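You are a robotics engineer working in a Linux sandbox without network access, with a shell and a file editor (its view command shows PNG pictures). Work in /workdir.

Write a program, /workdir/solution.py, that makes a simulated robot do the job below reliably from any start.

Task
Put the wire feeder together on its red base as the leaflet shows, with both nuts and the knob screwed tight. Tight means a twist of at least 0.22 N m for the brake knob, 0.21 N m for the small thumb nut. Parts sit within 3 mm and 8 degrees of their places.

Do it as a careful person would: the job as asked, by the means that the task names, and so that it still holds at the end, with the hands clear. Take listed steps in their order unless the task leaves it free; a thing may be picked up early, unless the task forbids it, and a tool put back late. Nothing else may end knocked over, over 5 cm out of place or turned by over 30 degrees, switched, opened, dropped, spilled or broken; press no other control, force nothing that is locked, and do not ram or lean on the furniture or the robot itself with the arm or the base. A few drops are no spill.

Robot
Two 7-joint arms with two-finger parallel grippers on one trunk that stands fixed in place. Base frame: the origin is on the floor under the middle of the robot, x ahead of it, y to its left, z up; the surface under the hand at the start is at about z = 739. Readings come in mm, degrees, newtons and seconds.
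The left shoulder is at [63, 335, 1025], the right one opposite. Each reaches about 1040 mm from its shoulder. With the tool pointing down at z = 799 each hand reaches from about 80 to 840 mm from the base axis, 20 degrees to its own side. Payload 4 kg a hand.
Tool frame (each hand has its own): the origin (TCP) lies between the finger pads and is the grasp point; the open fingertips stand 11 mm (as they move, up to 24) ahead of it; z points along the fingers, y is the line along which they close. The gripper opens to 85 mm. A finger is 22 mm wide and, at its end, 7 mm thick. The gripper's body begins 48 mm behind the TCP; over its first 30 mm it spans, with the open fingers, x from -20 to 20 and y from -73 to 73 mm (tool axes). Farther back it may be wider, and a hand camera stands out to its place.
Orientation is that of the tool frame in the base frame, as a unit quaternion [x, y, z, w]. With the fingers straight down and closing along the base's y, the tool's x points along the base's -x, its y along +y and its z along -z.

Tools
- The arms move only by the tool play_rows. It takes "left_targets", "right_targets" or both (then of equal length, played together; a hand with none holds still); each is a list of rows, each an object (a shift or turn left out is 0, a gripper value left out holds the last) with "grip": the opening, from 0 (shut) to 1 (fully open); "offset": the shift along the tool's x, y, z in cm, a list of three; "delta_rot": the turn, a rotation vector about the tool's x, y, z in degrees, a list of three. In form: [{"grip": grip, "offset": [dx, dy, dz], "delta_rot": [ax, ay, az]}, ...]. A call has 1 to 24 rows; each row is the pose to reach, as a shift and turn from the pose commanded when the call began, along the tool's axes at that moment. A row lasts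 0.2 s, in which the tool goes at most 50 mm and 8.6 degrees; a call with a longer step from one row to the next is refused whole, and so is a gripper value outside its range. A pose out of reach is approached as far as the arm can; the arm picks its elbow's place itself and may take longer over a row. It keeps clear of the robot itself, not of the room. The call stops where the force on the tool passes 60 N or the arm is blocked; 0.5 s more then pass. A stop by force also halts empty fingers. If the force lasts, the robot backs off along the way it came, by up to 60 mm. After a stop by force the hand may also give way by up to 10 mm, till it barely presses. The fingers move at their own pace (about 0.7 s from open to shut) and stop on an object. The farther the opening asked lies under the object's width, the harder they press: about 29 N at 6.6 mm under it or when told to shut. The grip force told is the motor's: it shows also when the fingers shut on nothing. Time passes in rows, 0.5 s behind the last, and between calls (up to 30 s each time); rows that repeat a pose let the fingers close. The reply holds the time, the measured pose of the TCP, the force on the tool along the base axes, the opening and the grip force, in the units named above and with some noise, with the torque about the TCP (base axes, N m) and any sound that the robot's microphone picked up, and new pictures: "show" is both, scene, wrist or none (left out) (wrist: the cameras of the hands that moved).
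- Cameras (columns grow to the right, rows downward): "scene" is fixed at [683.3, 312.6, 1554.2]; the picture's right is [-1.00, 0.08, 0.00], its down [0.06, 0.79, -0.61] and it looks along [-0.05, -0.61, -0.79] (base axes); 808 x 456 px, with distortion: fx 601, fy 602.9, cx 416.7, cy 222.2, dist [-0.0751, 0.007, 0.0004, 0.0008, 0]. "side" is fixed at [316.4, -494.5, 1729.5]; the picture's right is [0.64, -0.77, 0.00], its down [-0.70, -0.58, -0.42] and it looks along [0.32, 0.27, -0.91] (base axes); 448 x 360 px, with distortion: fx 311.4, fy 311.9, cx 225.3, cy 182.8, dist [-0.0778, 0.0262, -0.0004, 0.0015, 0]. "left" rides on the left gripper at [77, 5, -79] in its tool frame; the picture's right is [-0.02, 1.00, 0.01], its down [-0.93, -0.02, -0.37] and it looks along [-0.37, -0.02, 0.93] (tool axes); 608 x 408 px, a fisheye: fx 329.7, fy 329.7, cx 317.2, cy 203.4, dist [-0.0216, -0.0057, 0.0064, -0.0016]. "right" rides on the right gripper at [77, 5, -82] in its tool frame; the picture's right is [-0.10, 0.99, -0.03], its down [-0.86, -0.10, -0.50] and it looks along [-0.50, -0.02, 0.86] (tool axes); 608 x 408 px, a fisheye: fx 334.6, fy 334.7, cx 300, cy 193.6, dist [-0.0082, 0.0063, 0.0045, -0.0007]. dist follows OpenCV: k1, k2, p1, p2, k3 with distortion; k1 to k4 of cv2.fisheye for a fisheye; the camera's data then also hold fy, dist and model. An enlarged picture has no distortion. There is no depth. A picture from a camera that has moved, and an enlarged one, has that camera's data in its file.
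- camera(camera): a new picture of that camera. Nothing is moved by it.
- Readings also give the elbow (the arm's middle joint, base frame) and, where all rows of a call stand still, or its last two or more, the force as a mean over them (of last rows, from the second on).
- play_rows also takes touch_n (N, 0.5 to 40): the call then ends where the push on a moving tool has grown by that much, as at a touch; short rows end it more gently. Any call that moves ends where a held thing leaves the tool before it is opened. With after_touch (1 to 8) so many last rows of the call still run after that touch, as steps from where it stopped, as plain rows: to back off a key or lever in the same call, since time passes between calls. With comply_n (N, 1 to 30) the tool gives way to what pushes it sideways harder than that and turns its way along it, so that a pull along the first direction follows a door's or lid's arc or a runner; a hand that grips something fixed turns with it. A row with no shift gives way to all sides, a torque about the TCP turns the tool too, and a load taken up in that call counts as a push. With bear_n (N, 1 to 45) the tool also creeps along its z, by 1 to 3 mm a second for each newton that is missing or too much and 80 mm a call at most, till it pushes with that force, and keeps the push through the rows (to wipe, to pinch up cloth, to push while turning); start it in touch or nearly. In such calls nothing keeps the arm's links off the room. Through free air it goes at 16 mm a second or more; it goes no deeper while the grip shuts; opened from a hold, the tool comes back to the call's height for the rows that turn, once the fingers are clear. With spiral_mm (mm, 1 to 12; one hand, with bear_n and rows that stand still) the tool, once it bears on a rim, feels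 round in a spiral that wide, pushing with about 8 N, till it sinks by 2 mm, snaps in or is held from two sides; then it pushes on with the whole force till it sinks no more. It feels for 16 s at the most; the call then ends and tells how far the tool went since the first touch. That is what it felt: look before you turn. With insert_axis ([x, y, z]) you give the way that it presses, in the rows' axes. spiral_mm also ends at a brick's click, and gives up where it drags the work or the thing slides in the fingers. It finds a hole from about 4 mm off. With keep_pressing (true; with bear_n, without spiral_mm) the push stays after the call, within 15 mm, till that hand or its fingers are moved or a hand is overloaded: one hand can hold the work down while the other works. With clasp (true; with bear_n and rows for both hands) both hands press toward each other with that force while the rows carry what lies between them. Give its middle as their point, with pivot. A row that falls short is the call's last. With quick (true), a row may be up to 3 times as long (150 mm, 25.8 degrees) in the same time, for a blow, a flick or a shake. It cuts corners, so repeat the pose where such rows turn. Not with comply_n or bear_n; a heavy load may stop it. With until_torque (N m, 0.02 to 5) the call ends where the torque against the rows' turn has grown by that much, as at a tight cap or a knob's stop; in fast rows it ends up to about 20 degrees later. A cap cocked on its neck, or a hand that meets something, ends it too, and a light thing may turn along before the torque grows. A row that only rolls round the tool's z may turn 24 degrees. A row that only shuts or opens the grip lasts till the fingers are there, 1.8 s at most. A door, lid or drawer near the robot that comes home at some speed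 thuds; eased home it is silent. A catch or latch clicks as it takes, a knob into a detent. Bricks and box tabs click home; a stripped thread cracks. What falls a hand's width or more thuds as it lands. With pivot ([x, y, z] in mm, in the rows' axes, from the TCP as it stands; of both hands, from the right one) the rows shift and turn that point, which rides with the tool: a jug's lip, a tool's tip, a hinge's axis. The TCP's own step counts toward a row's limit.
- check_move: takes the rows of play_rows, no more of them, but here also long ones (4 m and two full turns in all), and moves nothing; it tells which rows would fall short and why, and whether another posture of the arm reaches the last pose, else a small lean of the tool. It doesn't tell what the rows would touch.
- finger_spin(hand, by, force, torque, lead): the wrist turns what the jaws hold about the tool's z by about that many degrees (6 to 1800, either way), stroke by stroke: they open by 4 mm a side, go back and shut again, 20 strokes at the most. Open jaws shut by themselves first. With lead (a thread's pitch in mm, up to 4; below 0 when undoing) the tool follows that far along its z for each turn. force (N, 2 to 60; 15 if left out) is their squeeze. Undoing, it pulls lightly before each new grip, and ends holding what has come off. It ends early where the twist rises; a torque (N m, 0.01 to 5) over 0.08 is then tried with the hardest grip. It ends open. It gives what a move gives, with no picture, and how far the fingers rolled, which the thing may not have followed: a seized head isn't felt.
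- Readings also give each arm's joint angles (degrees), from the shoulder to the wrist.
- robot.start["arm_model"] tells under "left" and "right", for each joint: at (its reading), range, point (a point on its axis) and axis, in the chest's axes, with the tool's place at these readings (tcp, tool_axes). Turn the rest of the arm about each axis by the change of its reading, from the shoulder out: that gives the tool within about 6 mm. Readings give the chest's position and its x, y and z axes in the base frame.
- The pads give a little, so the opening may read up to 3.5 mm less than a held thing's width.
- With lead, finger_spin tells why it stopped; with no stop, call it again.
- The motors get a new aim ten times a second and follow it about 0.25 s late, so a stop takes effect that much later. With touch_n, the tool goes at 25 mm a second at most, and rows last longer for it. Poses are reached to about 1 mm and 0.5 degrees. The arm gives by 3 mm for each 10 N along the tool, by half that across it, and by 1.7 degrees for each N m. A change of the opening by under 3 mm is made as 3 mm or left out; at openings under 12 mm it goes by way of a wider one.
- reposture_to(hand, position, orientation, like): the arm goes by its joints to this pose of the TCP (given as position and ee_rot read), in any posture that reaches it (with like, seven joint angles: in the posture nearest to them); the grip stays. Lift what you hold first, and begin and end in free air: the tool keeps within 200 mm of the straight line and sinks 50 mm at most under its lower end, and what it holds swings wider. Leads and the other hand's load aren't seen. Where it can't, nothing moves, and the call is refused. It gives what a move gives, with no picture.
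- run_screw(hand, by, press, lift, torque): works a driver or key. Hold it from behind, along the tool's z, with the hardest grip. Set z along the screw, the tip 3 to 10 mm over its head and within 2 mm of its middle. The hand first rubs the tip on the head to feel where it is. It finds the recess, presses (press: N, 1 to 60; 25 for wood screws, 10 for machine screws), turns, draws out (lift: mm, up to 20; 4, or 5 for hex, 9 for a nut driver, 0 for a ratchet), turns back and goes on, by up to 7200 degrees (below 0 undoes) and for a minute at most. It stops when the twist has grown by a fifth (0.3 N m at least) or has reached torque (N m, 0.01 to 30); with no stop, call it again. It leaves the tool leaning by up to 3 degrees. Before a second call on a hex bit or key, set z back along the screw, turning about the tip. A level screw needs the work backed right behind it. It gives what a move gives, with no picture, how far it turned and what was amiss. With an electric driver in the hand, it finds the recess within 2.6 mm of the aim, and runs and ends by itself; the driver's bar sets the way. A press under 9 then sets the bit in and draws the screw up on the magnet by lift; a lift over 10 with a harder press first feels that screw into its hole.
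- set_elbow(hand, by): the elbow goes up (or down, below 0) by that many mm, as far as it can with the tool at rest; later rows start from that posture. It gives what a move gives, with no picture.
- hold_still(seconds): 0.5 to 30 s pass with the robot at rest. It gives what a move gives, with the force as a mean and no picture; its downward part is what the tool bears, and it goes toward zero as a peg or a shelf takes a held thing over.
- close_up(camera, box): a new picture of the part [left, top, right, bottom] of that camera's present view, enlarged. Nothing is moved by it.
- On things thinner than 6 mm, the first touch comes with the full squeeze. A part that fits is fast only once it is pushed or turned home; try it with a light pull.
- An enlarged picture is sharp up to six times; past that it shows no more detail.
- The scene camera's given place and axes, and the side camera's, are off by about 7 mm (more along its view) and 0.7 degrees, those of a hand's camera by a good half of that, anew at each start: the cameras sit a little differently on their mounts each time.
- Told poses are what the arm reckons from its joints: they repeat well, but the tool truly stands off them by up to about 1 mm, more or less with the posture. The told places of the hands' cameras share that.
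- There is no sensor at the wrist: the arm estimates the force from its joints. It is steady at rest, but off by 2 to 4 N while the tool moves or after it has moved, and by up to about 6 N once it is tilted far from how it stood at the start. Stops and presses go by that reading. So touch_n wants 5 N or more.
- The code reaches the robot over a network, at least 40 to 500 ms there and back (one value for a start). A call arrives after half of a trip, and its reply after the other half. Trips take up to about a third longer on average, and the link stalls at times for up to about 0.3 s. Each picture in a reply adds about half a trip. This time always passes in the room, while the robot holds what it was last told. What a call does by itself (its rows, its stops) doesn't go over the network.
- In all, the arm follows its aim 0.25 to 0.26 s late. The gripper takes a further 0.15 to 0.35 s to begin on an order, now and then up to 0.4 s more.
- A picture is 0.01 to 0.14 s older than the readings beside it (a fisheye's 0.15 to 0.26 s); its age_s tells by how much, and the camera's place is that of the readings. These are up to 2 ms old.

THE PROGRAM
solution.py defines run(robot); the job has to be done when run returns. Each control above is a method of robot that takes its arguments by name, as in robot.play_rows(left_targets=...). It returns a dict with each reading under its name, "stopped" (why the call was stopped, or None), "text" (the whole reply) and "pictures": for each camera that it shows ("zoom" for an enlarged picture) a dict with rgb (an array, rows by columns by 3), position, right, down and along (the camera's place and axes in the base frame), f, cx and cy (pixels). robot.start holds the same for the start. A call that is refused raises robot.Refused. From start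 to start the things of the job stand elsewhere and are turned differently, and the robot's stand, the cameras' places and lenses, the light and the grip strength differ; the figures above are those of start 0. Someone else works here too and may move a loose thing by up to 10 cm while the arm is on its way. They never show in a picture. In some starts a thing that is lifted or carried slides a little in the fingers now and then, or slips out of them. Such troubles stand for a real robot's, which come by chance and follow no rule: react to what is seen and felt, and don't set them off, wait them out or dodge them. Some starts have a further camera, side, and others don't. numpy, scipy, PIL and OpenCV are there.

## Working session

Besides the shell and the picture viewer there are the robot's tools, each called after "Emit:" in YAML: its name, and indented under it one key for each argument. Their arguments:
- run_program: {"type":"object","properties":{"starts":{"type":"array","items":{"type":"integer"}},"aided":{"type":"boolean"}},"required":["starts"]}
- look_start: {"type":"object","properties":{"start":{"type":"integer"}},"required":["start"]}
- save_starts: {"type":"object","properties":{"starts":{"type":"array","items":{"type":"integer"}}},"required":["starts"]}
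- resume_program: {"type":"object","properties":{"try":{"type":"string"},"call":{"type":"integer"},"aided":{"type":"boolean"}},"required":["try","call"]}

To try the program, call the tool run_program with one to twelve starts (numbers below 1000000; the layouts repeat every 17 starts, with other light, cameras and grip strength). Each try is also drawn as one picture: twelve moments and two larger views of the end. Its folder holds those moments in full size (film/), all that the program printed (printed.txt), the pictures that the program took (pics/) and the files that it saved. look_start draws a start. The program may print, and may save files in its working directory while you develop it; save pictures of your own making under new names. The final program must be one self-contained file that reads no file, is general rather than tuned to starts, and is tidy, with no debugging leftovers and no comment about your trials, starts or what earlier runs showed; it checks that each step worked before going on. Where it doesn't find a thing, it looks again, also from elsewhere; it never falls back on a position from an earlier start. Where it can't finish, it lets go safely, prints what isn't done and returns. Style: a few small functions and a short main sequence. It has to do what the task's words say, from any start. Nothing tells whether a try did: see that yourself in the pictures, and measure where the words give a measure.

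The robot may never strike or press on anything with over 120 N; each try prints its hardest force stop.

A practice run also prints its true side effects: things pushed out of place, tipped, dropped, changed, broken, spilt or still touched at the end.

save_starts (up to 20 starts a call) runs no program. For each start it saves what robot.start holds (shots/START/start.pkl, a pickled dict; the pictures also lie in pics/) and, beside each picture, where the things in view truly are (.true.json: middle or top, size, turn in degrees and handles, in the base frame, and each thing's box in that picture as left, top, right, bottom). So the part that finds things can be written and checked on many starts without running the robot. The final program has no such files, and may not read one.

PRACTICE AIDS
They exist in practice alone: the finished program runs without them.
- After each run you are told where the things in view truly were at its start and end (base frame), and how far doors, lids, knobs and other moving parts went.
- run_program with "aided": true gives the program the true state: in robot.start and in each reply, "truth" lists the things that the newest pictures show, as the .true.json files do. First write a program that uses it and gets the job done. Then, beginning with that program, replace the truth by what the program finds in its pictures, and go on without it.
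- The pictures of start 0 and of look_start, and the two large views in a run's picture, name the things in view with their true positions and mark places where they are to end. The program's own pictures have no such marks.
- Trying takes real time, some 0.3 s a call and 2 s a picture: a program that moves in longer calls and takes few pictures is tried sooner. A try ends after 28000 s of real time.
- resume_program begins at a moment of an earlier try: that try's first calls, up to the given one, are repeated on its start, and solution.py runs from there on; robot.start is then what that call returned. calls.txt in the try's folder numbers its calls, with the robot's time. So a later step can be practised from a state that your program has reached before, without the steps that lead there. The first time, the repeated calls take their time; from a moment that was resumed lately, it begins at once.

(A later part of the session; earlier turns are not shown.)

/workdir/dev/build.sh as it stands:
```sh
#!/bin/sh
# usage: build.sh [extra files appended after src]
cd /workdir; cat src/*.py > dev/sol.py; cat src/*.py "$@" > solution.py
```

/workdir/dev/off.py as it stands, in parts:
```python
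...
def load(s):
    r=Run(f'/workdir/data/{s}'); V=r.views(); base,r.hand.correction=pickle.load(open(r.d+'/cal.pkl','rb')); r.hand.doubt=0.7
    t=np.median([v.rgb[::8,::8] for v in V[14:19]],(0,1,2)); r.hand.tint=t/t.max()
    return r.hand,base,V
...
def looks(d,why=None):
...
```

```bash
cd /workdir && cat dev/lg.py; python3 dev/lg.py '026*' | cut -c1-260
```

```text
# notable lines of logs
import sys,glob,re
num=lambda s:[float(x) for x in re.findall(r'-?\d+\.?\d*',s)]
for d in sorted(sum((glob.glob('/workdir/runs/'+a) for a in sys.argv[1:]),[]),key=lambda d:(d.split('_start')[0],int(d.split('start')[1]))):
    print('==',d.split('/')[-1]); head=''
    for l in open(d+'/log.txt'):
        l=l.rstrip(); w=l.split(' ',2)[-1]; B=[num(x) for x in re.findall(r'\[([^\]]*)\]',w)]
        if re.match(r'[A-Z ]+ \(',w): head=w.split(' (')[0].split()[-1]; continue
        ok=False
        if w.startswith('inspect'): ok='up 1' in w and w.endswith('True') and max(sum(b)/len(b) for b in B[2:])>0.66
        if w.startswith('take'): ok=abs(num(w)[0])<45
        if w.startswith('base d'): ok=max(map(abs,B[0]))<1.6 and B[1][0]>0.7
        if w.startswith('load d'): ok=max(map(abs,B[0]+B[1]))<1.5 and B[2][0]>0.55
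        if w.startswith('height'): ok=abs(num(w)[0])<2.2 and max(B[-1])>0.55
        if w.startswith('put_on'): ok=abs(num(w)[0])<1 or head in('NUT','KNOB')
        if w.startswith(('stroke','set_down','survey','.')): ok=True
        if w.startswith('stop') and head in('NUT','KNOB') and ('changed by as much' in w or 'torque grew' in w or 'sank' in w): ok=True
        if not re.match(r'c\d+ z',l): ok=not re.match(r'\w*(Error|Refused|Stop)',l)
        if not ok: print(' ',head,l.replace('the force on the tool changed by as much as was asked; the commanded pose now lies on the row\'s line, as far along as the tool g','TOUCH').replace('play_rows stopped in ','').replace(' (right hand)','').replace('; the commanded pose is now the measured one','').replace('it sank and bears again, or is held from two sides','SANK')[:150])
== 026_start29
  BUSH c76 z21 put_on: over seat 1.31
  BUSH c97 z26 put_on: over seat 1.55
  BUSH c118 z31 stop: row 7: TOUCHo [622.2 -324.3 799.7] [-3.2 -0.8 -0.2]
  BUSH c119 z31 stop: row 10: SANK [620.2 -324.6 780.] [-1.8 -0.7 1.9]
  BUSH c190 z43 put_on: over seat 1.27
  ROLLER c232 z53 put_on: over seat 1.18
  ROLLER c250 z56 stop: reposture_to stopped: the held thing left the tool [666.2 -90. 855.3] [0.6 -1.6 -1.4]
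  ROLLER c250 z56 SETBACK the arm was stopped: stopped: the held thing left the tool [0.53] [0.51]
  ROLLER c310 z73 load d [-0. 0.07 -1.69] [-0. 0. 0.] sup [0.99 0.99] w -0.4 None
  ROLLER c312 z73 put_on: over seat 1.21
  ROLLER c327 z76 stop: reposture_to stopped: the held thing left the tool [665.3 -437.8 838.2] [0.7 3.7 -0.5]
  ROLLER c327 z76 SETBACK the arm was stopped: stopped: the held thing left the tool [0.54] [0.5]
  ROLLER c387 z93 put_on: over seat 1.48
  ROLLER c419 z99 load d [0. 0.09 -1.64] [0. 0. 0.] sup [0.98 0.94] w -0.1 None
  ROLLER c421 z99 put_on: over seat 1.46
  GUIDE c442 z104 stop: row 5: TOUCHo [634. -245. 806.2] [1.1 0.7 0.4]
  GUIDE c443 z104 stop: row 10: SANK [633.1 -247. 796.9] [0.1 1.6 0.9]
  GUIDE c445 z104 stop: row 10: SANK [634.4 -246.2 796.7] [-1.5 0. -1.3]
  GUIDE c450 z106 load d [0. 0.04 1.92] [0. -0. -0.] sup [0.99] w -0.4 None
  GUIDE c452 z106 stop: row 6: TOUCHo [634.6 -245.1 806.1] [-1.3 0.2 0.1]
  GUIDE c453 z106 stop: row 10: SANK [633. -247.3 796.7] [1.2 1.5 0.6]
  GUIDE c460 z108 height 2.48 sup [0.93] True
  GUIDE c488 z112 stop: row 7: TOUCHo [587.4 -396.8 804.1] [-0.9 -0.3 0.9]
  GUIDE c489 z112 stop: row 10: SANK [585.4 -397.8 794.6] [-0.6 0.1 0.3]
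  GUIDE c496 z114 height 1.11 sup [0.48] True
  COVER c505 z115 stop: reposture_to stopped: the held thing left the tool [593.7 -290.4 837.1] [-2. 0.2 0.2]
  COVER c505 z115 SETBACK the arm was stopped: stopped: the held thing left the tool [0.8 0.98 0.98] [0.79 0.14 0.1]
  COVER c550 z129 SETBACK the red base is not in sight [0.8 0.98 0.98] [0.79 0.14 0.1]
  COVER c595 z143 SETBACK the red base is not in sight [0.8 0.98 0.98] [0.79 0.14 0.1]
  COVER c637 z156 SETBACK the red base is not in sight [0.8 0.98 0.98] [0.79 0.14 0.1]
  COVER c682 z170 SETBACK the red base is not in sight [0.8 0.98 0.98] [0.79 0.14 0.1]
  COVER c727 z184 SETBACK the red base is not in sight [0.8 0.98 0.98] [0.79 0.14 0.1]
  COVER c773 z198 SETBACK the red base is not in sight [0.8 0.98 0.98] [0.79 0.14 0.1]
  COVER c818 z212 SETBACK the red base is not in sight [0.8 0.98 0.98] [0.79 0.14 0.1]
  COVER c818 z212 SETBACK the cover could not be fitted [0.8 0.98 0.98] [0.79 0.14 0.1]
  COVER c820 z212 END cpu 93 fitted 12
== 026_start32
  BUSH c102 z25 SETBACK the brass bush is not in the fingers [0.55] [0.72]
  GUIDE c353 z87 stop: row 8: TOUCHo [620.5 -146.2 807.4] [0. 0.8 0.4]
  GUIDE c354 z87 stop: row 10: SANK [620.2 -147.2 797.5] [-0.8 0. 0.4]
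  GUIDE c361 z89 height 0.52 sup [0.52] True
  NUT c478 z102 screwed True calls 59 grip 22.8
  NUT c511 z109 SETBACK the thumb nut does not go on [0.98 0.94 0.83 0.5 0.5] [0.98 0.89]
  NUT c579 z125 ELBOW near wall 89 [385.9, -493.0, 1235.0] [-25.1, 60.8, -62.5, 83.8, 57.0, 70.1, 13.6]
  NUT c585 z125 ELBOW near wall 82 [387.9, -500.2, 1226.0] [-26.0, 62.3, -64.9, 83.9, 59.1, 71.4, 12.5]
  NUT c603 z125 ELBOW near wall 72 [395.0, -511.1, 1205.0] [-27.0, 65.5, -69.9, 83.9, 63.6, 74.9, 10.0]
  NUT c627 z125 ELBOW near wall 60 [397.1, -522.9, 1188.0] [-28.3, 68.1, -73.9, 83.8, 66.3, 77.6, 9.5]
  NUT c632 z125 screwed True calls 57 grip 23.0
  RING c672 z131 stop: row 10: TOUCH [618.7 -95.9 824.3] [-1.2 0.7 1.2]
  RING c673 z131 stop: row 10: SANK [618.2 -96.8 780.] [0.3 0.5 0.6]
  RING c722 z141 stop: row 21: TOUCH [618.8 -96.3 825.7] [-1.5 -1.1 0.5]
  RING c723 z141 stop: row 10: SANK [617.5 -97.3 822.] [1.5 1.3 0.6]
  RING c730 z143 height 3.57 sup [0.58 0.79] True
  KNOB c799 z146 screwed True calls 49 grip 21.5
  KNOB c807 z148 END cpu 103 fitted 19
== 026_start33
  BUSH c118 z31 stop: row 8: TOUCHo [570.5 -238.1 802.9] [0.4 0.7 -0.1]
  BUSH c119 z31 stop: row 10: SANK [569.4 -238.5 780.6] [1.2 3.1 1.4]
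  COVER c386 z85 put_on: over seat 1.17
  NUT c474 z91 screwed True calls 53 grip 24.9
  NUT c499 z96 ELBOW near wall 87 [358.0, -509.9, 1262.0] [-29.7, 56.5, -61.8, 93.6, 54.6, 64.8, 12.6]
  NUT c505 z96 ELBOW near wall 80 [359.8, -516.9, 1253.1] [-30.5, 58.0, -64.0, 93.7, 56.5, 66.2, 11.1]
  NUT c548 z96 screwed True calls 53 grip 25.5
  RING c571 z101 stop: row 11: TOUCH [522.9 -105.9 822.8] [1.2 0.9 2.3]
  RING c572 z101 stop: row 10: SANK [522.6 -106.5 778.5] [0.9 2. 1.3]
  RING c621 z111 stop: row 10: SANK [522.3 -107.6 819.8] [0. 2. 1.1]
  RING c628 z113 height 4.1 sup [0.52 0.71] True
  KNOB c699 z116 screwed True calls 53 grip 25.1
  KNOB c707 z118 END cpu 61 fitted 19
== 026_start34
  GUIDE c323 z73 stop: row 8: TOUCHo [599.2 -234.7 799.3] [2.2 1.6 -0.1]
  GUIDE c324 z73 stop: row 10: SANK [597.9 -235.5 791.4] [1.5 2.3 1.6]
  GUIDE c365 z81 height -0.45 sup [0.27] True
  NUT c454 z89 screwed True calls 53 grip 40.8
  NUT c479 z94 ELBOW near wall 90 [335.1, -553.1, 1252.9] [-37.7, 58.0, -62.8, 94.0, 56.1, 65.0, 22.1]
  NUT c524 z94 screwed True calls 47 grip 41.3
  RING c567 z102 height 0.01 sup [0.48 0.5] True
  KNOB c680 z115 screwed True calls 49 grip 41.3
  KNOB c688 z117 END cpu 55 fitted 19
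== 026_start43
  BUSH c97 z26 put_on: over seat 1.0
  BUSH c167 z38 stop: row 16: TOUCH [593.2 -207. 774.8] [-1.5 -0.6 1.3]
  BUSH c168 z38 stop: row 10: the force on the tool passed its limit at 60 N (the readings are from after the stop); the commanded pose is now the measured o
  BUSH c204 z44 put_on: over seat 1.54
  ROLLER c267 z59 stop: row 8: TOUCHo [623.7 -195.5 791.2] [0.4 -0.6 0.6]
  ROLLER c268 z59 stop: row 10: SANK [623.7 -195.4 781.3] [0.5 -1.5 1.2]
  ROLLER c339 z71 put_on: over seat 1.1
  ROLLER c343 z72 base d [-0.19 0.3] -0.02 sup [0.69 0.26 0.34 0.5 0.85] True
  GUIDE c360 z76 put_on: over seat 1.26
  GUIDE c387 z83 height -0.19 sup [0.41] True
  COVER c402 z86 put_on: over seat 1.03
  NUT c500 z92 screwed True calls 63 grip 21.5
  NUT c538 z98 ELBOW near wall 85 [398.1, -465.0, 1235.9] [-20.4, 60.6, -61.5, 87.4, 56.6, 66.7, 17.4]
  NUT c587 z98 screwed True calls 51 grip 21.9
  RING c660 z112 SETBACK the pressure ring is not in the fingers [0.2] [0.44]
  RING c721 z129 stop: row 10: SANK [657.3 -69.3 805.3] [0.7 -0.1 1.5]
  RING c728 z131 height 3.28 sup [0.55 0.8] True
  KNOB c808 z134 screwed True calls 63 grip 22.1
  KNOB c812 z135 base d [1.07 1.95] -0.1 sup [0.88 0.5 0.5 0.5 0.5] True
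  KNOB c816 z136 END cpu 77 fitted 19
== 026_start45
  BUSH c173 z42 put_on: over seat 1.05
  ROLLER c194 z47 put_on: over seat 1.12
  ROLLER c215 z52 put_on: over seat 1.18
  ROLLER c229 z55 stop: row 8: the held thing left the tool [769.8 -473.8 795.6] [0.5 -0.3 -1.]
  ROLLER c229 z55 SETBACK the roller is not in the fingers [0.32] [0.52]
  ROLLER c278 z70 inspect [755.21 -475.57] moved [-0.79 0.43] up 0 sup [1.] False
  ROLLER c281 z71 inspect [754.82 -475.51] moved [-0.39 0.07] up 0 sup [0.99] True
  ROLLER c294 z72 inspect [534.24 -358.47] moved [-0.19 1.53] up 0 sup [1.] True
  GUIDE c418 z94 height 0.54 sup [0.31] True
  GUIDE c452 z100 height -0.07 sup [0.33] True
  NUT c500 z110 SETBACK the thumb nut does not go on [0.96 0.5 0.5 0.5 0.5] [0.9 0.86]
  NUT c619 z126 screwed True calls 57 grip 34.8
  NUT c661 z133 base d [-4.79 -0.62] -1.83 sup [0.97 0.96 0.5 0.5 0.5] True
  NUT c669 z134 SETBACK the thumb nut does not go on [0.97 0.96 0.5 0.5 0.5] [0.99 0.88]
  NUT c742 z151 ELBOW near wall 88 [384.1, -468.0, 1255.0] [-21.7, 57.6, -59.4, 92.5, 54.5, 62.9, 13.6]
  NUT c791 z151 screwed True calls 55 grip 34.9
  RING c806 z154 stop: reposture_to stopped: the held thing left the tool [730.6 -130.1 842.2] [1.1 1.5 -1.2]
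  RING c806 z154 SETBACK the arm was stopped: stopped: the held thing left the tool [0.98 0.99] [0.98 0.99]
  KNOB c998 z187 screwed True calls 47 grip 34.4
  KNOB c1006 z189 END cpu 149 fitted 19
```

View /workdir/runs/026_start29/film.png

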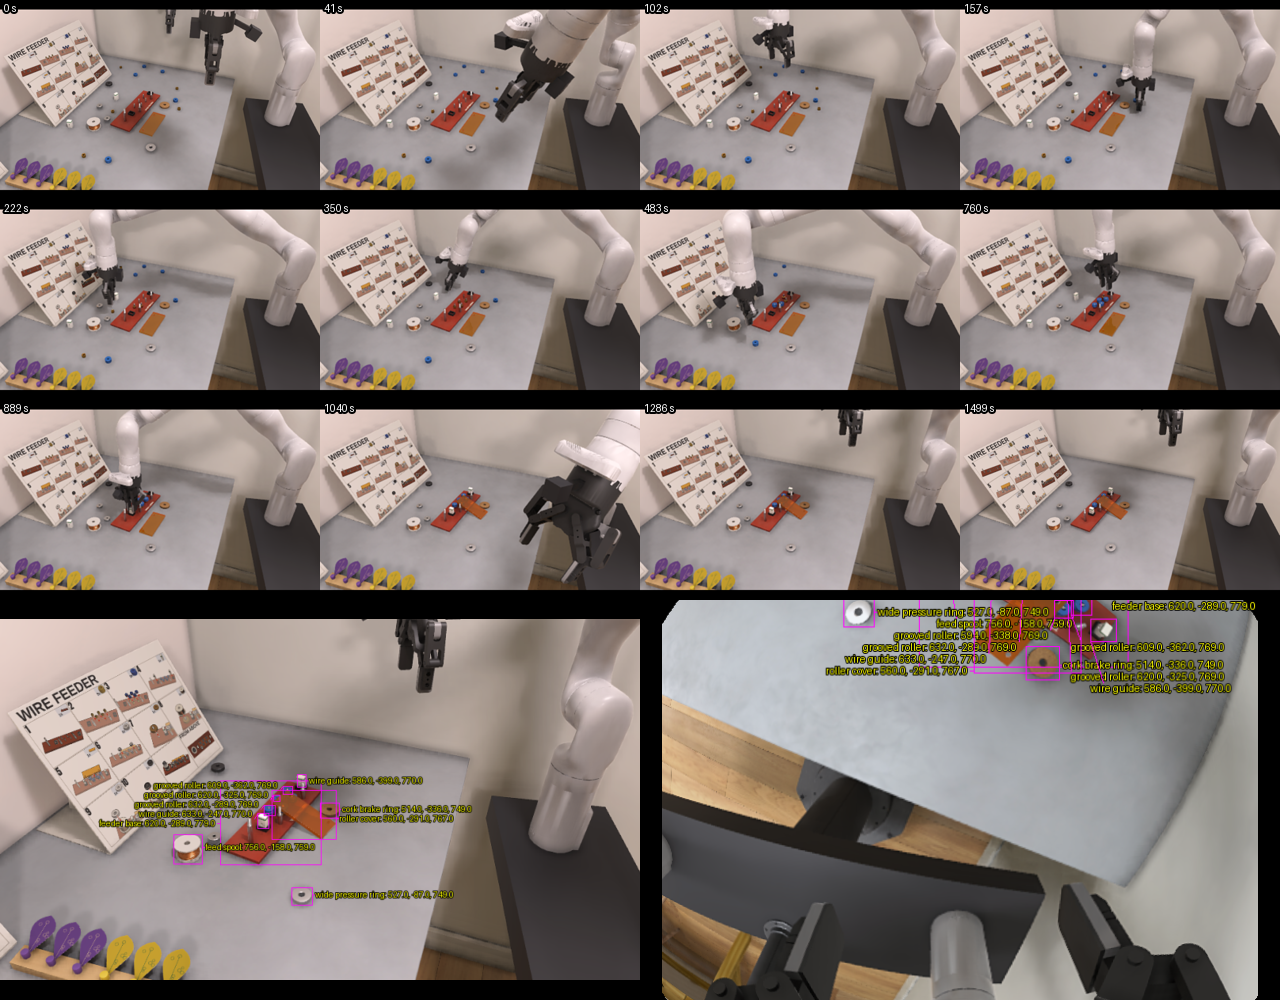

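```bash
cd /workdir
grep -h -A1 "left the tool\|not in the fingers" runs/0{19,20,25,26}*/log.txt | grep -v "^--" | cut -c1-170 | grep "stop:\|SETBACK the [a-z ]* is not" | sed 's/(right hand)//; s/; the commanded pose is now the measured one//' ; echo; grep -B14 "does not go on" runs/026_start32/log.txt | cut -c1-220;  grep -B9 "does not go on" runs/026_start45/log.txt | cut -c1-220
```

```text
c483 z114 stop: play_rows stopped in row 1 : the held thing left the tool [769. -403.8 763.5] [-1.8 0.1 0.7]
c483 z114 SETBACK the cover is not in the fingers [0.84 1. 0.] [0.56 0.46 0.17] [0.28 0. 0.]
c625 z139 stop: reposture_to stopped : the held thing left the tool [717.5 -238.2 828.9] [-0.8 -0.7 1.1]
c121 z28 stop: play_rows stopped in row 5 : the held thing left the tool [620. -640.1 805.2] [1.5 -0.8 -0.6]
c121 z28 SETBACK the brass bush is not in the fingers [0.98 0.85] [0.6]
c417 z88 stop: reposture_to stopped : the held thing left the tool [600.6 -331.2 828.8] [0.6 -0.7 1.2]
c199 z51 stop: play_rows stopped in row 1 : the held thing left the tool [638.6 -470.2 771.3] [-0.2 -0.2 0.8]
c199 z51 SETBACK the brass bush is not in the fingers [0.61]
c480 z84 stop: play_rows stopped in row 5 : the held thing left the tool [577.9 80.1 803.] [-0.7 0.7 -1.7]
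c480 z84 SETBACK the thumb nut is not in the fingers [0.5] [0.39] [0.44] [0.04 0.8]
c90 z26 stop: play_rows stopped in row 3 : the held thing left the tool [499.6 -166.4 788.5] [3. -0.9 -2.3]
c90 z26 SETBACK the brass bush is not in the fingers [0.58]
c363 z82 SETBACK the cover is not in the fingers [0.97 0.98 0.98] [0.93 0.02 0.02]
c364 z82 stop: play_rows stopped in row 4 : the held thing left the tool [764.5 -403.7 781.3] [-1.2 0.1 -0.9]
c549 z114 stop: reposture_to stopped : the held thing left the tool [565.3 -310.7 846.2] [-0.4 3. 1.2]
c67 z19 SETBACK the brass bush is not in the fingers [0.87 0.81] [0.64]
c254 z60 stop: play_rows stopped in row 5 : the held thing left the tool [885.2 -350.5 819.2] [-1.1 0.9 -0.5]
c254 z60 SETBACK the roller is not in the fingers [0.47] [0.34]
c470 z104 stop: reposture_to stopped : the held thing left the tool [553.6 -186.2 830.] [-0.5 1.8 -0.7]
c212 z47 stop: play_rows stopped in row 5 : the held thing left the tool [535.8 -252.8 812.1] [-1.4 1. -1.4]
c212 z47 SETBACK the roller is not in the fingers [0.46] [0.43]
c308 z72 SETBACK the roller is not in the fingers [0.5 0.08] [0.51]
c173 z44 SETBACK the brass bush is not in the fingers [0.57] [0.54]
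c250 z56 stop: reposture_to stopped : the held thing left the tool [666.2 -90. 855.3] [0.6 -1.6 -1.4]
c327 z76 stop: reposture_to stopped : the held thing left the tool [665.3 -437.8 838.2] [0.7 3.7 -0.5]
c505 z115 stop: reposture_to stopped : the held thing left the tool [593.7 -290.4 837.1] [-2. 0.2 0.2]
c102 z25 SETBACK the brass bush is not in the fingers [0.55] [0.72]
c660 z112 SETBACK the pressure ring is not in the fingers [0.2] [0.44]
c229 z55 stop: play_rows stopped in row 8 : the held thing left the tool [769.8 -473.8 795.6] [0.5 -0.3 -1.]
c229 z55 SETBACK the roller is not in the fingers [0.32] [0.52]
c806 z154 stop: reposture_to stopped : the held thing left the tool [730.6 -130.1 842.2] [1.1 1.5 -1.2]

c497 z106 base d [0.12 0.2] -0.04 sup [0.98 0.69 0.7 0.5 0.5] True
c499 z107 load d [-0. 0.32 -0.84] [0. 0. 0.] sup [0.94 0.89] w -0.5 None
c500 z107 .glide put_on off [-0.23 -0.04 0.23] rot [-0.06 0.1 -0.15] F [-0.4, 0.2, 0.4] q3 -1.1
c501 z107 stop: play_rows stopped in row 7 (right hand): the force on the tool changed by as much as was asked; the commanded pose now lies on the row's line, as far along as the tool go [601.1 -287.9 824.2] [0.8 -0.5 0.
c501 z107 .glide level_to off [0.2 -0.94 8.11] rot [-0.06 0.1 -0.19] F [0.8, -0.5, 0.0] q3 -1.1
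c502 z107 stop: play_rows stopped in row 10 (right hand): it sank and bears again, or is held from two sides; the commanded pose is now the measured one [599.7 -288.2 823.3] [-1.3 -0.1 0.9]
c503 z107 .glide level_to off [1.3 -0.1 0.88] rot [0.06 -0.1 0.] F [-0.3, 0.3, -0.6] q3 -1.9
c505 z108 base d [-1.25 0.11] -0.52 sup [0.98 0.94 0.83 0.5 0.5] True
c507 z109 load d [0. 0.03 -0.81] [0. 0. -0.] sup [0.98 0.89] w -0.5 None
c508 z109 .glide put_on off [1.08 0.04 0.13] rot [0.14 0.21 0.21] F [-1.2, 0.2, 0.4] q3 -1.9
c509 z109 stop: play_rows stopped in row 9 (right hand): the force on the tool changed by as much as was asked; the commanded pose now lies on the row's line, as far along as the tool go [599.4 -287.5 823.4] [0.9 -0.1 1.
c509 z109 .glide level_to off [0.59 -0.81 8.11] rot [0.12 0.2 0.2] F [0.9, -0.1, 1.0] q3 -1.9
c510 z109 stop: play_rows stopped in row 10 (right hand): it sank and bears again, or is held from two sides; the commanded pose is now the measured one [599.1 -287.2 822.9] [0.7 0.3 1.1]
c511 z109 .glide level_to off [0. 0.3 0.49] rot [0.04 0.16 0.] F [0.9, 0.5, -0.7] q3 -2.3
c511 z109 SETBACK the thumb nut does not go on [0.98 0.94 0.83 0.5 0.5] [0.98 0.89]
c492 z109 base d [-1.36 0.17] 0.52 sup [0.96 0.5 0.5 0.5 0.5] True
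c494 z110 load d [0. 0.04 -1.36] [-0. -0. -0.] sup [0.9 0.86] w -0.4 None
c495 z110 .glide put_on off [-2.58 1.31 -1.83] rot [-0.09 -0.24 0.54] F [-1.2, 0.1, 7.8] q3 -2.6
c496 z110 stop: play_rows stopped in row 4 (right hand): the force on the tool changed by as much as was asked; the commanded pose now lies on the row's line, as far along as the tool go [569.9 -133.3 814.] [0. 0. 1.2]
c496 z110 .glide level_to off [-2.53 1.34 13.5] rot [-0.09 -0.24 0.5] F [0.0, 0.0, 1.2] q3 -2.6
c497 z110 stop: play_rows stopped in row 10 (right hand): it sank and bears again, or is held from two sides; the commanded pose is now the measured one [571.5 -134.6 808.3] [0.7 0.8 0.9]
c498 z110 stop: play_rows stopped in row 4 (right hand): the force on the tool changed by as much as was asked; the commanded pose now lies on the row's line, as far along as the tool go [571.5 -134.6 808.3] [0.4 0.7 1.1
c498 z110 .glide level_to off [0. 0. 7.8] rot [-0.16 0.01 -0.] F [0.4, 0.7, 1.1] q3 -2.8
c500 z110 .glide level_to off [1.5 -0.6 -4.54] rot [0.5 0.3 1.22] F [1.2, 0.6, -0.8] q3 -4.9
c500 z110 SETBACK the thumb nut does not go on [0.96 0.5 0.5 0.5 0.5] [0.9 0.86]
--
c663 z134 load d [-0. 0.01 -1.31] [0. -0. -0.] sup [0.99 0.88] w -0.4 None
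c664 z134 .glide put_on off [-4.32 -2.44 -1.54] rot [0.31 -0.89 0.09] F [0.3, -0.5, 6.2] q3 -0.3
c665 z134 stop: play_rows stopped in row 3 (right hand): the force on the tool changed by as much as was asked; the commanded pose now lies on the row's line, as far along as the tool go [548.3 -242.6 815.9] [0.3 0. 0.6]
c665 z134 .glide level_to off [-4.32 -2.42 13.79] rot [0.35 -0.73 0.19] F [0.3, 0.0, 0.6] q3 -0.5
c666 z134 stop: play_rows stopped in row 10 (right hand): it sank and bears again, or is held from two sides; the commanded pose is now the measured one [552.1 -240.6 810.3] [0.2 0.2 0.9]
c667 z134 stop: play_rows stopped in row 5 (right hand): the force on the tool changed by as much as was asked; the commanded pose now lies on the row's line, as far along as the tool go [552.1 -240.6 810.3] [0.1 0.2 1.]
c667 z134 .glide level_to off [0. 0. 8.19] rot [0. 0. -0.] F [0.1, 0.2, 1.0] q3 -0.9
c668 z134 stop: play_rows stopped in row 10 (right hand): it sank and bears again, or is held from two sides; the commanded pose is now the measured one [551.7 -240.6 809.5] [0.7 0.9 0.1]
c669 z134 .glide level_to off [-0.1 0.4 0.05] rot [0.06 -0.1 0.] F [1.4, 1.2, -1.5] q3 -1.6
c669 z134 SETBACK the thumb nut does not go on [0.97 0.96 0.5 0.5 0.5] [0.99 0.88]
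```

```bash
cd /workdir && cat dev/off.py dev/t_ov.py dev/resume.py; sed -n 505,512p runs/026_start32/calls.txt | cut -c1-400
```

```text
import sys,glob,json,pickle,time; sys.path.insert(0,'/workdir/dev')
from sol import *; from mont import mont; from truth import truth
from PIL import Image
np.set_printoptions(suppress=True,linewidth=220,precision=2)
def pic(f):
    c=json.load(open(f[:-4]+'.json')); c['rgb']=np.array(Image.open(f).convert('RGB')); return c
class Fake:
    def __init__(s,n): s.start=pickle.load(open(f'/workdir/shots/{n}/start.pkl','rb'))
def bgr(a): return np.clip(a,0,255).astype(np.uint8)[...,::-1].copy()
def draw(v,T,solids,im=None,col=(255,255,0)):
    im=bgr(v.rgb*(0.6+0.4*v.clear[...,None])) if im is None else im
    for s in solids:
        for p in v.pixels(moved(T,v.outline(T,s)[0])): cv2.circle(im,(int(p[0]+.5),int(p[1]+.5)),1,col,-1)
    return im
def small(im,k): return cv2.resize(im,None,fx=k,fy=k,interpolation=cv2.INTER_AREA)
class Run:
    def __init__(s,d):
        s.d=d; s.start=pickle.load(open(d+'/start.pkl','rb')); s.hand=Hand(s,'right'); s.files=sorted(glob.glob(d+'/pics/*zoom*.png'))
    def views(s,a=0,b=None): return [View(s.hand,pic(f)) for f in s.files[a:b]]
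def rv(T): return Rotation.from_matrix(T[:3,:3]/norm(T[:3,0])).as_rotvec(degrees=True)
def load(s):
    r=Run(f'/workdir/data/{s}'); V=r.views(); base,r.hand.correction=pickle.load(open(r.d+'/cal.pkl','rb')); r.hand.doubt=0.7
    t=np.median([v.rgb[::8,::8] for v in V[14:19]],(0,1,2)); r.hand.tint=t/t.max()
    return r.hand,base,V
import sol,os
def bench_of(s,fresh=False):
    hand,base,V=load(s); b=Bench(hand); f=f'/workdir/data/bench{s}.pkl'
    if fresh or not os.path.exists(f):
        sol.scan_table=lambda *a:V[:14]; sol.find_base=lambda *a:0; sol.calibrate=lambda *a:base
        hand.park=lambda:0; hand.grip=lambda w:0
        b.survey(LEAFLET[0]); d=dict(b.__dict__); d.pop('hand'); d['loose']=[(LEAFLET.index(p.kind),p.T) for p in b.loose]; pickle.dump(d,open(f,'wb'))
    b.__dict__.update(pickle.load(open(f,'rb'))); b.loose=[Part(LEAFLET[i],T) for i,T in b.loose]
    return b
def looks(d,why=None):
    r=Run(d); L=pickle.load(open(d+'/looks.pkl','rb')); out=[]
    files=sorted(r.files,key=lambda f:int(os.path.basename(f).split('_')[0]))
    for i,(l,f) in enumerate(zip(L,files)):
        if why is None or l['why']==why or (not isinstance(why,str) and i in why):
            h=Hand(r,'right'); h.width,h.correction,h.tint,h.doubt=l['width'],l['correction'],l['tint'],l['doubt']
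            mk=lambda q:Part(LEAFLET[q[0]],q[1].copy()) if q else None
            l=dict(l,i=i,view=View(h,pic(f)),hand=h,part=mk(l['part']),load=mk(l['load']),fitted=[mk(q) for q in l['fitted']],file=f); yield l
# overlays: t_ov.py cols scale RUN:idx,idx ...   (scale<0: no overlay)
import sys; sys.path.insert(0,'/workdir/dev')
from off import *
ims=[]; k=float(sys.argv[2])
for a in sys.argv[3:]:
  r,ix=a.split(':'); r=r.replace('s','_start')
  for l in looks('/workdir/runs/'+r,list(map(int,ix.split(',')))):
    v=l['view']; im=bgr(v.rgb*(0.7+0.3*v.clear[...,None]))
    if k>0:
        if l['load']: draw(v,v.tool@l['load'].T,l['load'].kind.solids_in_view[1],im,(255,0,255))
        if l['part']: draw(v,l['part'].T,[s for s,_ in l['part'].outlines],im,(0,0,255) if l['why']=='inspect' else (0,255,0))
        if l['base'] is not None: draw(v,l['base'],[s for s,_ in BASE_OUTLINES],im,(255,255,0))
    im=small(im,abs(k)*608/max(im.shape)); cv2.putText(im,f"{a.split(':')[0]}:{l['i']} {l['why'][:10]}",(2,12),0,0.4,(0,255,255),1); ims.append(im)
cv2.imwrite('/workdir/view/a.png',mont(ims,int(sys.argv[1])))
# resume.py RUN CALL [n parts] [extra files] -> solution.py that goes on from the saved state
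import sys,glob,pickle,base64,zlib,subprocess,numpy as np
d=glob.glob('/workdir/runs/'+sys.argv[1])[0]; S=pickle.load(open(f'{d}/state{sys.argv[2]}.pkl','rb'))
S['hand']['lens']=dict(S['hand']['lens'],rgb=np.zeros_like(S['hand']['lens']['rgb']))
open('/tmp/res.py','w').write(f'''
import base64, zlib
_STATE = _pk.loads(zlib.decompress(base64.b64decode("{base64.b64encode(zlib.compress(pickle.dumps(S))).decode()}")))
def _restore(robot):
    _S["n"] = {sys.argv[2]}
    hand = Hand.__new__(Hand); hand.__dict__.update(_STATE.pop("hand")); hand.robot = robot
    b = Bench(hand); b.__dict__.update(_STATE)
    b.loose, b.fitted = ([Part(LEAFLET[i], T) for i, T in L] for L in (b.loose, b.fitted))
    return b
def _run(robot):
    b = _restore(robot)
    for kind, place in [(k, p) for k in LEAFLET for p in k.places][len(b.fitted):][:{sys.argv[3] if len(sys.argv)>3 else 99}]:
        print(persist(b, kind, place))
    withdraw(b)
''')
subprocess.run(['/workdir/dev/build.sh','dev/dbg.py','/tmp/res.py']+sys.argv[4:])
505 1218.8 s close_up
506 1220.6 s hold_still
507 1221.1 s close_up
508 1223.9 s play_rows
509 1226.7 s play_rows
510 1234.0 s play_rows
511 1236.4 s play_rows
512 1237.5 s play_rows
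```

```bash
cd /workdir && sed -n '/COVER/,/does not go on/p' runs/026_start45/log.txt | head -40 | cut -c1-200; python3 dev/t_ov.py 3 0.7 026s45:104,106,109,110 026s32:106,107
```

```text
c452 z100 COVER (37.25, -4)
c456 z101 inspect [696.36 -245.37] moved [-0.12 1.33] up 1 sup [0.71 0.78 0.86] True
c456 z101 take tilt 0.0 open 14.0 q [8. 62. 0. 59. -0. 59. 77.]
c457 z101 .glide take off [-0.26 0.07 -0.25] rot [-0.08 0.08 -0.23] F [0.5, 0.2, -0.5] q3 -0.8
c458 z101 .glide take off [0.04 -0.03 -0.21] rot [-0.08 0.08 -0.23] F [0.9, -0.1, 0.4] q3 -0.9
c460 z101 .glide take off [-0.16 -0.03 -0.01] rot [-0.16 0.01 -0.23] F [0.2, 2.0, -3.4] q3 -1.2
c463 z102 base d [-0.27 -0.02] 0.02 sup [0.93 0.5 0.98 0.5 0.5] True
c465 z103 load d [0. 0.14 -0.51] [-0. 0. 0.] sup [0.98 0.98 0.94] w 0.9 None
c466 z103 .glide put_on off [0.3 0.1 0.13] rot [0.09 0.08 0.12] F [0.7, 0.2, -0.8] q3 2.3
c467 z103 .glide level_to off [0.68 -0.05 0.6] rot [0.25 0.07 0.06] F [0.8, -0.3, 2.2] q3 2.4
c467 z103 put_on: over seat 0.6
c469 z103 .glide let_go off [-0.22 -0.45 0.42] rot [0.25 0.07 0.06] F [0.2, -0.4, -2.3] q3 1.9
c471 z104 base d [0.08 0.09] -0.05 sup [0.8 0.3 0.63 0.3 0.58] True
c473 z105 height 0.06 sup [0.96 0.94 0.78] True
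c473 z105 THUMB NUT (-14.75, -22.0)
c477 z106 inspect [505.92 -95.62] moved [0.92 0.38] up 1 sup [0.88 0.91] True
c477 z106 take tilt 0.0 open 14.0 q [28. 47. 0. 94. 0. 39. -0.]
c478 z106 .glide take off [-0.12 -0.18 -0.8] rot [-0.05 0.22 -0.07] F [0.6, 1.3, 0.2] q3 -0.3
c479 z106 .glide take off [0.38 0.02 0.01] rot [-0.05 0.22 -0.07] F [0.4, 0.4, 0.7] q3 -0.3
c481 z106 .glide take off [-0.02 -0.28 -0.19] rot [-0.05 0.22 -0.07] F [0.3, -0.3, -2.2] q3 -0.4
c484 z107 base d [0.18 -0.23] 0.09 sup [0.94 0.5 0.5 0.5 0.5] True
c486 z108 load d [-0. 0.1 -1.18] [0. -0. -0.] sup [0.92 0.89] w -0.4 None
c487 z108 .glide put_on off [-0.05 -0.21 -0.19] rot [0. 0. -0.24] F [0.0, 0.2, -0.4] q3 -0.9
c488 z108 stop: play_rows stopped in row 10 (right hand): the force on the tool changed by as much as was asked; the commanded pose now lies on the row's line, as far along as the tool g [574. -134.2 
c488 z108 .glide level_to off [-0.08 0.35 7.95] rot [0. 0. -0.25] F [0.3, 0.4, -0.6] q3 -1.0
c490 z108 .glide level_to off [-2.8 1.1 -5.3] rot [-0.16 0.01 0.32] F [0.5, -0.1, -1.4] q3 -2.2
c492 z109 base d [-1.36 0.17] 0.52 sup [0.96 0.5 0.5 0.5 0.5] True
c494 z110 load d [0. 0.04 -1.36] [-0. -0. -0.] sup [0.9 0.86] w -0.4 None
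c495 z110 .glide put_on off [-2.58 1.31 -1.83] rot [-0.09 -0.24 0.54] F [-1.2, 0.1, 7.8] q3 -2.6
c496 z110 stop: play_rows stopped in row 4 (right hand): the force on the tool changed by as much as was asked; the commanded pose now lies on the row's line, as far along as the tool go [569.9 -133.3
c496 z110 .glide level_to off [-2.53 1.34 13.5] rot [-0.09 -0.24 0.5] F [0.0, 0.0, 1.2] q3 -2.6
c497 z110 stop: play_rows stopped in row 10 (right hand): it sank and bears again, or is held from two sides; the commanded pose is now the measured one [571.5 -134.6 808.3] [0.7 0.8 0.9]
c498 z110 stop: play_rows stopped in row 4 (right hand): the force on the tool changed by as much as was asked; the commanded pose now lies on the row's line, as far along as the tool go [571.5 -134.6
c498 z110 .glide level_to off [0. 0. 7.8] rot [-0.16 0.01 -0.] F [0.4, 0.7, 1.1] q3 -2.8
c500 z110 .glide level_to off [1.5 -0.6 -4.54] rot [0.5 0.3 1.22] F [1.2, 0.6, -0.8] q3 -4.9
c500 z110 SETBACK the thumb nut does not go on [0.96 0.5 0.5 0.5 0.5] [0.9 0.86]
```

View /workdir/view/a.png

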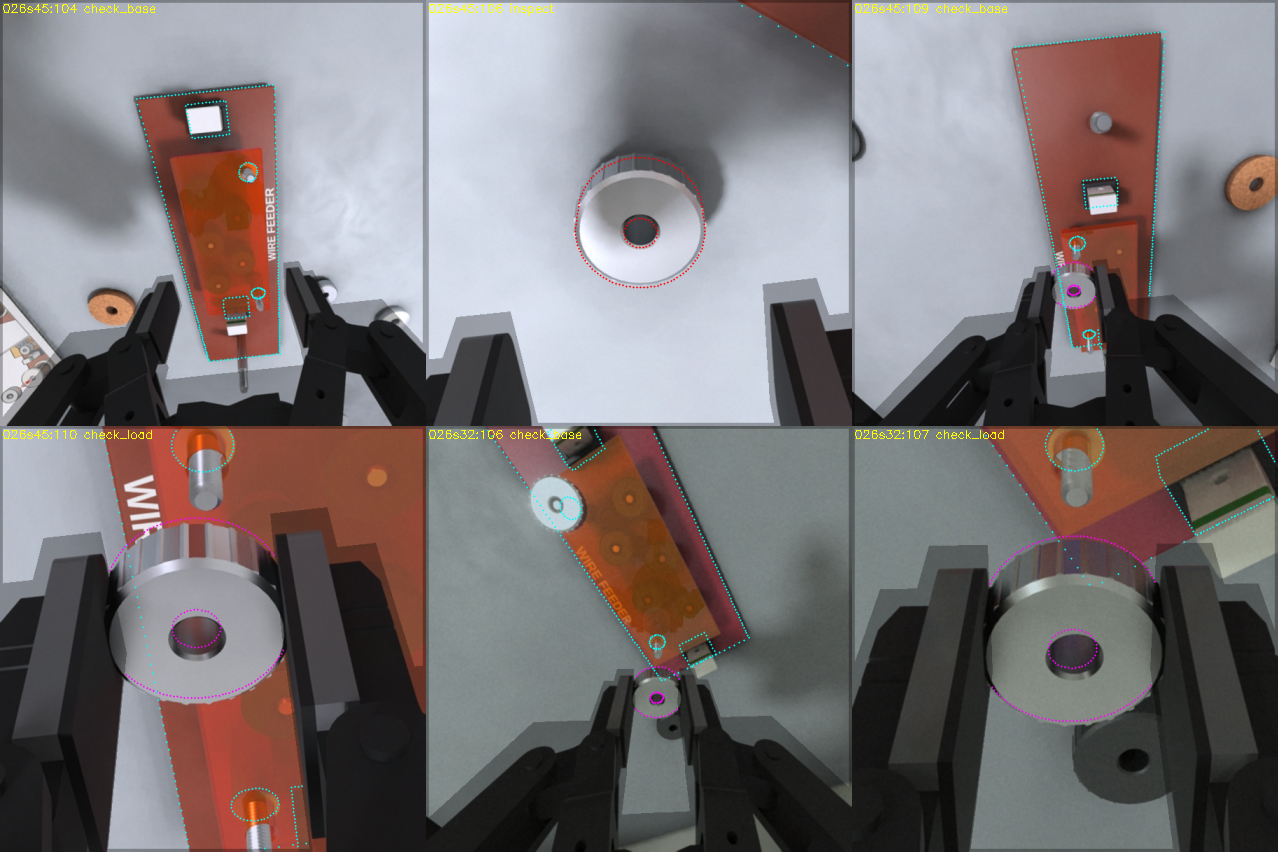

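```bash
cd /workdir && cat > dev/t_h.py <<'E'
import sys,glob,re,numpy as np
num=lambda s:[float(x) for x in re.findall(r'-?\d+\.?\d*',s)]
for d in sorted(sum((glob.glob('/workdir/runs/'+a) for a in sys.argv[1:]),[])):
    head=''; plain=[]; loads=[]; th=[]; sc=None; first=False; ly=[]
    for l in open(d+'/log.txt'):
        w=l.rstrip().split(' ',2)[-1]; B=[num(x) for x in re.findall(r'\[([^\]]*)\]',w)]
        if re.match(r'[A-Z ]+ \(',w): head=w.split(' (')[0].split()[-1]
        if w.startswith('survey') and sc is None: sc=num(w.split(']')[1])[1]; tz=B[0][2]
        if w.startswith('load d'): ld=B[0][2]; loads.append(ld); ly.append(B[0][1]); first=True
        if w.startswith('.glide level_to') and first and head in('NUT','KNOB'): th.append(f'{head[0]}{B[0][2]:.1f}({ld:.1f})'); first=False
        if w.startswith('put_on'):
            if head in('NUT','KNOB'): th.append(f'={num(w)[0]:.1f}' if not first else f'{head[0]}={num(w)[0]:.1f}({ld:.1f})')
            else: plain.append(num(w)[0])
    if plain: print(d[14:],'scale',sc,'over',np.median(plain).round(2),'load z',np.median(loads).round(2),'y',np.median(ly).round(2),*th)
E
python3 dev/t_h.py '019*' '020*' '026*'
```

```text
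019_start1 scale 0.9576 over 0.12 load z 0.0 y 0.1 N=7.2(0.0) N=6.8(0.0) K=6.5(0.0)
019_start10 scale 1.0745 over -0.01 load z 0.0 y 0.1 N=7.2(0.0)
019_start13 scale 1.0685 over 0.21 load z 0.0 y -0.7
019_start14 scale 1.0385 over 0.24 load z 0.0 y -0.02 N=7.2(-0.0) N=7.4(0.0) K=6.8(0.0)
019_start3 scale 1.0828 over -0.15 load z 0.0 y -0.12 N=4.5(0.0) N=5.8(0.0) K=8.4(0.0)
019_start4 scale 1.0148 over 0.16 load z 0.0 y -0.16
020_start10 scale 1.0746 over 0.31 load z 0.0 y 0.18 N7.5(0.0) =7.5 N7.0(0.0) =7.0 K7.8(0.0) =7.8
020_start13 scale 1.0689 over 0.09 load z 0.0 y -0.59 N6.7(0.0) =6.7 N10.7(0.0) =5.2 K12.8(-0.0) =7.7
020_start21 scale 1.0134 over 0.03 load z 0.0 y 0.19 N6.3(0.0) =6.3 N9.7(0.0) N9.1(0.0) N5.4(0.0) =5.4 K12.9(0.0) =7.8
020_start22 scale 1.018 over 0.44 load z 0.0 y -0.11 N6.6(0.0) =6.6 N6.9(0.0) =6.9 K6.8(0.0) =6.8
020_start23 scale 1.0817 over 0.18 load z 0.0 y 0.31 N7.9(0.0) =7.9 N7.9(0.0) =7.9 K7.3(0.0) =7.3
020_start24 scale 1.0285 over 0.17 load z 0.0 y -0.13 N0.4(0.0) N5.8(0.0) =5.8 N5.9(0.0) =5.9 K9.0(0.0) =9.0
020_start25 scale 0.9975 over 0.15 load z 0.0 y 0.31 N5.1(0.0) =5.1 N4.7(0.0) =4.7 K7.2(0.0) =7.2
020_start3 scale 1.0829 over 0.19 load z 0.0 y -0.19 N11.7(0.0) =6.2 N6.3(-0.0) =6.3 K13.6(0.0) =7.0
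026_start29 scale 0.9502 over 1.19 load z -1.08 y 0.07
026_start32 scale 1.0347 over 0.25 load z 0.19 y 0.3 N8.0(-0.5) =4.0 N8.1(-0.8) N8.1(-0.8) N7.9(-0.4) =5.9 K12.6(0.1) =4.4
026_start33 scale 1.0525 over 0.0 load z 0.13 y 0.17 N6.6(0.0) =6.6 N6.8(0.1) =6.8 K13.6(-0.1) =7.2
026_start34 scale 1.007 over 0.52 load z -0.18 y -0.04 N5.7(-0.4) =5.7 N5.2(-0.3) =5.2 K12.6(0.3) =7.1
026_start43 scale 0.9919 over 0.53 load z -0.43 y -0.12 N6.1(-1.2) =6.1 N6.0(-0.1) =6.0 K10.0(-0.7) =10.0
026_start45 scale 1.0303 over 0.6 load z -0.75 y 0.11 N8.0(-1.2) N13.5(-1.4) N7.6(-1.2) =7.6 N8.3(0.4) N13.8(-1.3) N7.1(-1.3) =7.1 K6.6(0.3) =6.6
```

```bash
cd /workdir && sed -n '/PRESSURE RING/,/BRAKE/p' runs/026_start33/log.txt | cut -c1-250 | sed 's/the force on the tool changed by as much as was asked; the commanded pose now lies on the row.s line, as far along as the tool/TOUCH/'; python3 - <<'E'
import pickle
L=pickle.load(open('/workdir/runs/020_start21/looks.pkl','rb'))
for l in L[19:24]:
    print(l['why'],l['call'],l['seat'] is not None, l['truth'] if l['why']=='check_load' else '')
E
sed -n '/BRASS BUSH/,/height/p' runs/020_start21/log.txt | head -20 | cut -c1-200
```

```text
c602 z108 PRESSURE RING (-94.75, 0.0)
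c608 z109 inspect [673.9 -199.77] moved [-0.1 0.23] up 1 sup [0.99 0.78] True
c608 z109 take tilt 0.0 open 14.0 q [12. 59. 0. 63. 0. 58. -0.]
c609 z109 .glide take off [-0.3 -0.03 -0.63] rot [0.23 0.02 0.07] F [2.0, 0.4, 2.9] q3 -0.4
c610 z109 .glide take off [-0.1 0.07 0.05] rot [0.24 -0.09 0.07] F [1.5, 0.7, 1.7] q3 -0.4
c612 z109 .glide take off [0.1 -0.23 -0.05] rot [0.24 -0.09 0.07] F [0.6, 1.2, -2.0] q3 -0.4
c616 z110 base d [-0.01 0.05] 0.05 sup [0.95 0.23 0.5 0.5 0.5] True
c618 z111 load d [-0. 0.21 0.32] [-0. 0. 0.] sup [0.98 0.99] w -0.4 None
c619 z111 .glide put_on off [-0.54 0.11 0.34] rot [-0.08 -0.14 -0.29] F [0.6, 2.7, 0.7] q3 -0.1
c620 z111 .glide level_to off [-0.11 -0.58 3.15] rot [-0.19 -0.17 -0.24] F [-0.5, 0.0, 6.7] q3 0.0
c621 z111 stop: play_rows stopped in row 10 (right hand): it sank and bears again, or is held from two sides; the commanded pose is now the measured one [522.3 -107.6 819.8] [0. 2. 1.1]
c622 z111 .glide level_to off [0.1 0.2 -0.15] rot [0. 0. -0.] F [0.3, 1.7, 0.5] q3 -0.9
c622 z111 put_on: over seat -0.15
c624 z111 .glide let_go off [0.32 0.12 0.37] rot [0.06 -0.22 -0.] F [0.8, 2.3, -1.7] q3 -1.1
c626 z112 base d [0.18 0.] 0.03 sup [0.98 0.28 0.5 0.5 0.5] True
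c628 z113 height 4.1 sup [0.52 0.71] True
c628 z113 BRAKE KNOB (-94.75, 0.0)
inspect 64 False 
inspect 77 False 
check_base 84 True 
check_load 86 False [{'name': 'feeder base', 'centre': [583.0, -213.0, 775.0], 'size': [279.0, 91.0, 73.0], 'yaw': -86.0, 'tilt': 0, 'foot_top_z': [739.0, 812.0]}, {'name': 'cork brake ring', 'centre': [764.0, -63.0, 743.0], 'size': [45.0, 45.0, 9.0], 'yaw': -76.0, 'tilt': 0, 'foot_top_z': [739.0, 748.0]}, {'name': 'feed spool', 'centre': [471.0, -150.0, 754.0], 'size': [53.0, 53.0, 30.0], 'yaw': 105.0, 'tilt': 0, 'foot_top_z': [739.0, 769.0]}, {'name': 'wide pressure ring', 'centre': [550.0, -463.0, 743.0], 'size': [36.0, 36.0, 9.0], 'yaw': 41.0, 'tilt': 0, 'foot_top_z': [739.0, 748.0]}, {'name': 'brass bush', 'centre': [740.0, -8.0, 744.0], 'size': [14.0, 14.0, 10.0], 'yaw': -7.0, 'tilt': 0, 'foot_top_z': [739.0, 749.0]}, {'name': 'grooved roller', 'centre': [644.0, -499.0, 745.0], 'size': [22.0, 22.0, 12.0], 'yaw': -29.0, 'tilt': 0, 'foot_top_z': [739.0, 751.0]}, {'name': 'brass bush', 'centre': [749.0, -624.0, 744.0], 'size': [14.0, 14.0, 10.0], 'yaw': 50.0, 'tilt': 0, 'foot_top_z': [739.0, 749.0]}, {'name': 'grooved roller', 'centre': [684.0, -195.0, 745.0], 'size': [22.0, 22.0, 12.0], 'yaw': 170.0, 'tilt': 0, 'foot_top_z': [739.0, 751.0]}, {'name': 'brass bush', 'centre': [630.0, -21.0, 744.0], 'size': [14.0, 14.0, 10.0], 'yaw': -92.0, 'tilt': 0, 'foot_top_z': [739.0, 749.0]}, {'name': 'grooved roller', 'centre': [593.0, -500.0, 745.0], 'size': [22.0, 22.0, 12.0], 'yaw': 91.0, 'tilt': 0, 'foot_top_z': [739.0, 751.0]}, {'name': 'brass bush', 'centre': [626.0, -457.0, 744.0], 'size': [14.0, 14.0, 10.0], 'yaw': -116.0, 'tilt': 0, 'foot_top_z': [739.0, 749.0]}, {'name': 'grooved roller', 'centre': [557.0, 21.0, 745.0], 'size': [22.0, 22.0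, 12.0], 'yaw': -14.0, 'tilt': 0, 'foot_top_z': [739.0, 751.0]}, {'name': 'brass bush', 'centre': [595.0, -209.0, 827.0], 'size': [14.0, 14.0, 10.0], 'yaw': -162.0, 'tilt': 0, 'foot_top_z': [821.0, 832.0]}, {'name': 'grooved roller', 'centre': [539.0, -409.0, 745.0], 'size': [22.0, 22.0, 12.0], 'yaw': 167.0, 'tilt': 0, 'foot_top_z': [739.0, 751.0]}, {'name': 'wire guide', 'centre': [779.0, -22.0, 756.0], 'size': [12.0, 18.0, 34.0], 'yaw': 71.0, 'tilt': 0, 'foot_top_z': [739.0, 773.0]}, {'name': 'wire guide', 'centre': [692.0, -42.0, 756.0], 'size': [12.0, 18.0, 34.0], 'yaw': -26.0, 'tilt': 0, 'foot_top_z': [739.0, 773.0]}]
check_base 92 True 
c60 z18 BRASS BUSH (-2.75, 11.5)
c64 z19 inspect [387.77 -379.84] moved [-0.23 0.16] up 1 sup [0.95 0.86] [0.58] [0.43] True
c64 z19 take tilt -10.0 open 14.0 q [-9. 38. 0. 118. 0. 34. -0.]
c65 z19 .glide take off [-0.55 -0.07 -0.53] rot [-0.07 -0.22 0.13] F [0.7, -0.5, 2.0] q3 0.1
c66 z19 .glide take off [-0.65 0.03 -0.3] rot [-0.07 -0.22 0.13] F [0.2, -0.5, 1.7] q3 0.2
c68 z19 .glide take off [-0.25 0.13 0.] rot [-0.07 -0.22 0.13] F [0.0, -0.4, 1.3] q3 0.1
c68 z19 set_down [470. -490. 744.15] 1
c70 z19 .glide set_down off [0.02 0.29 -0.2] rot [-0.23 0.08 0.05] F [1.5, -0.7, 2.3] q3 -0.1
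c71 z19 .glide set_down off [0.22 -0.01 -0.4] rot [-0.16 -0.16 0.04] F [0.7, -0.6, 1.9] q3 -0.1
c73 z19 .glide let_go off [-0.2 0. 0.36] rot [-0.16 -0.16 0.04] F [0.8, -0.4, 1.3] q3 -0.1
c77 z20 inspect [470.21 -490.43] moved [0.21 -0.43] up 1 sup [0.98 0.81] [0.62] True
c77 z20 take tilt 0.0 open 14.0 q [-21. 41. 0. 107. 0. 32. -0.]
c78 z20 .glide take off [0.39 -0.07 -0.19] rot [0. -0. 0.04] F [0.3, -1.1, 1.7] q3 -0.1
c79 z20 .glide take off [0.19 0.13 -0.06] rot [0. -0. 0.04] F [0.6, -0.6, 1.9] q3 -0.1
c81 z20 .glide take off [0.29 0.43 0.04] rot [-0.02 -0.11 0.04] F [0.5, -0.8, 0.8] q3 -0.1
c84 z21 base d [0.29 0.05] -0.04 sup [0.91 0.41 0.35 0.93 0.66] True
c86 z22 load d [0.33 0.22 0.] [-0. -0. 0.] sup [0.99 0.95] w -0.2 None
c86 z22 .true load [0.66 -0.14 -0.11] tilt 0
c87 z22 .glide put_on off [-0.03 -0.18 0.51] rot [-0.15 0.21 -0.05] F [1.2, -1.6, 0.6] q3 -0.6
c88 z22 .glide level_to off [0.25 -0.53 0.11] rot [-0.15 0.21 -0.09] F [1.0, -1.1, 3.4] q3 -0.6
```

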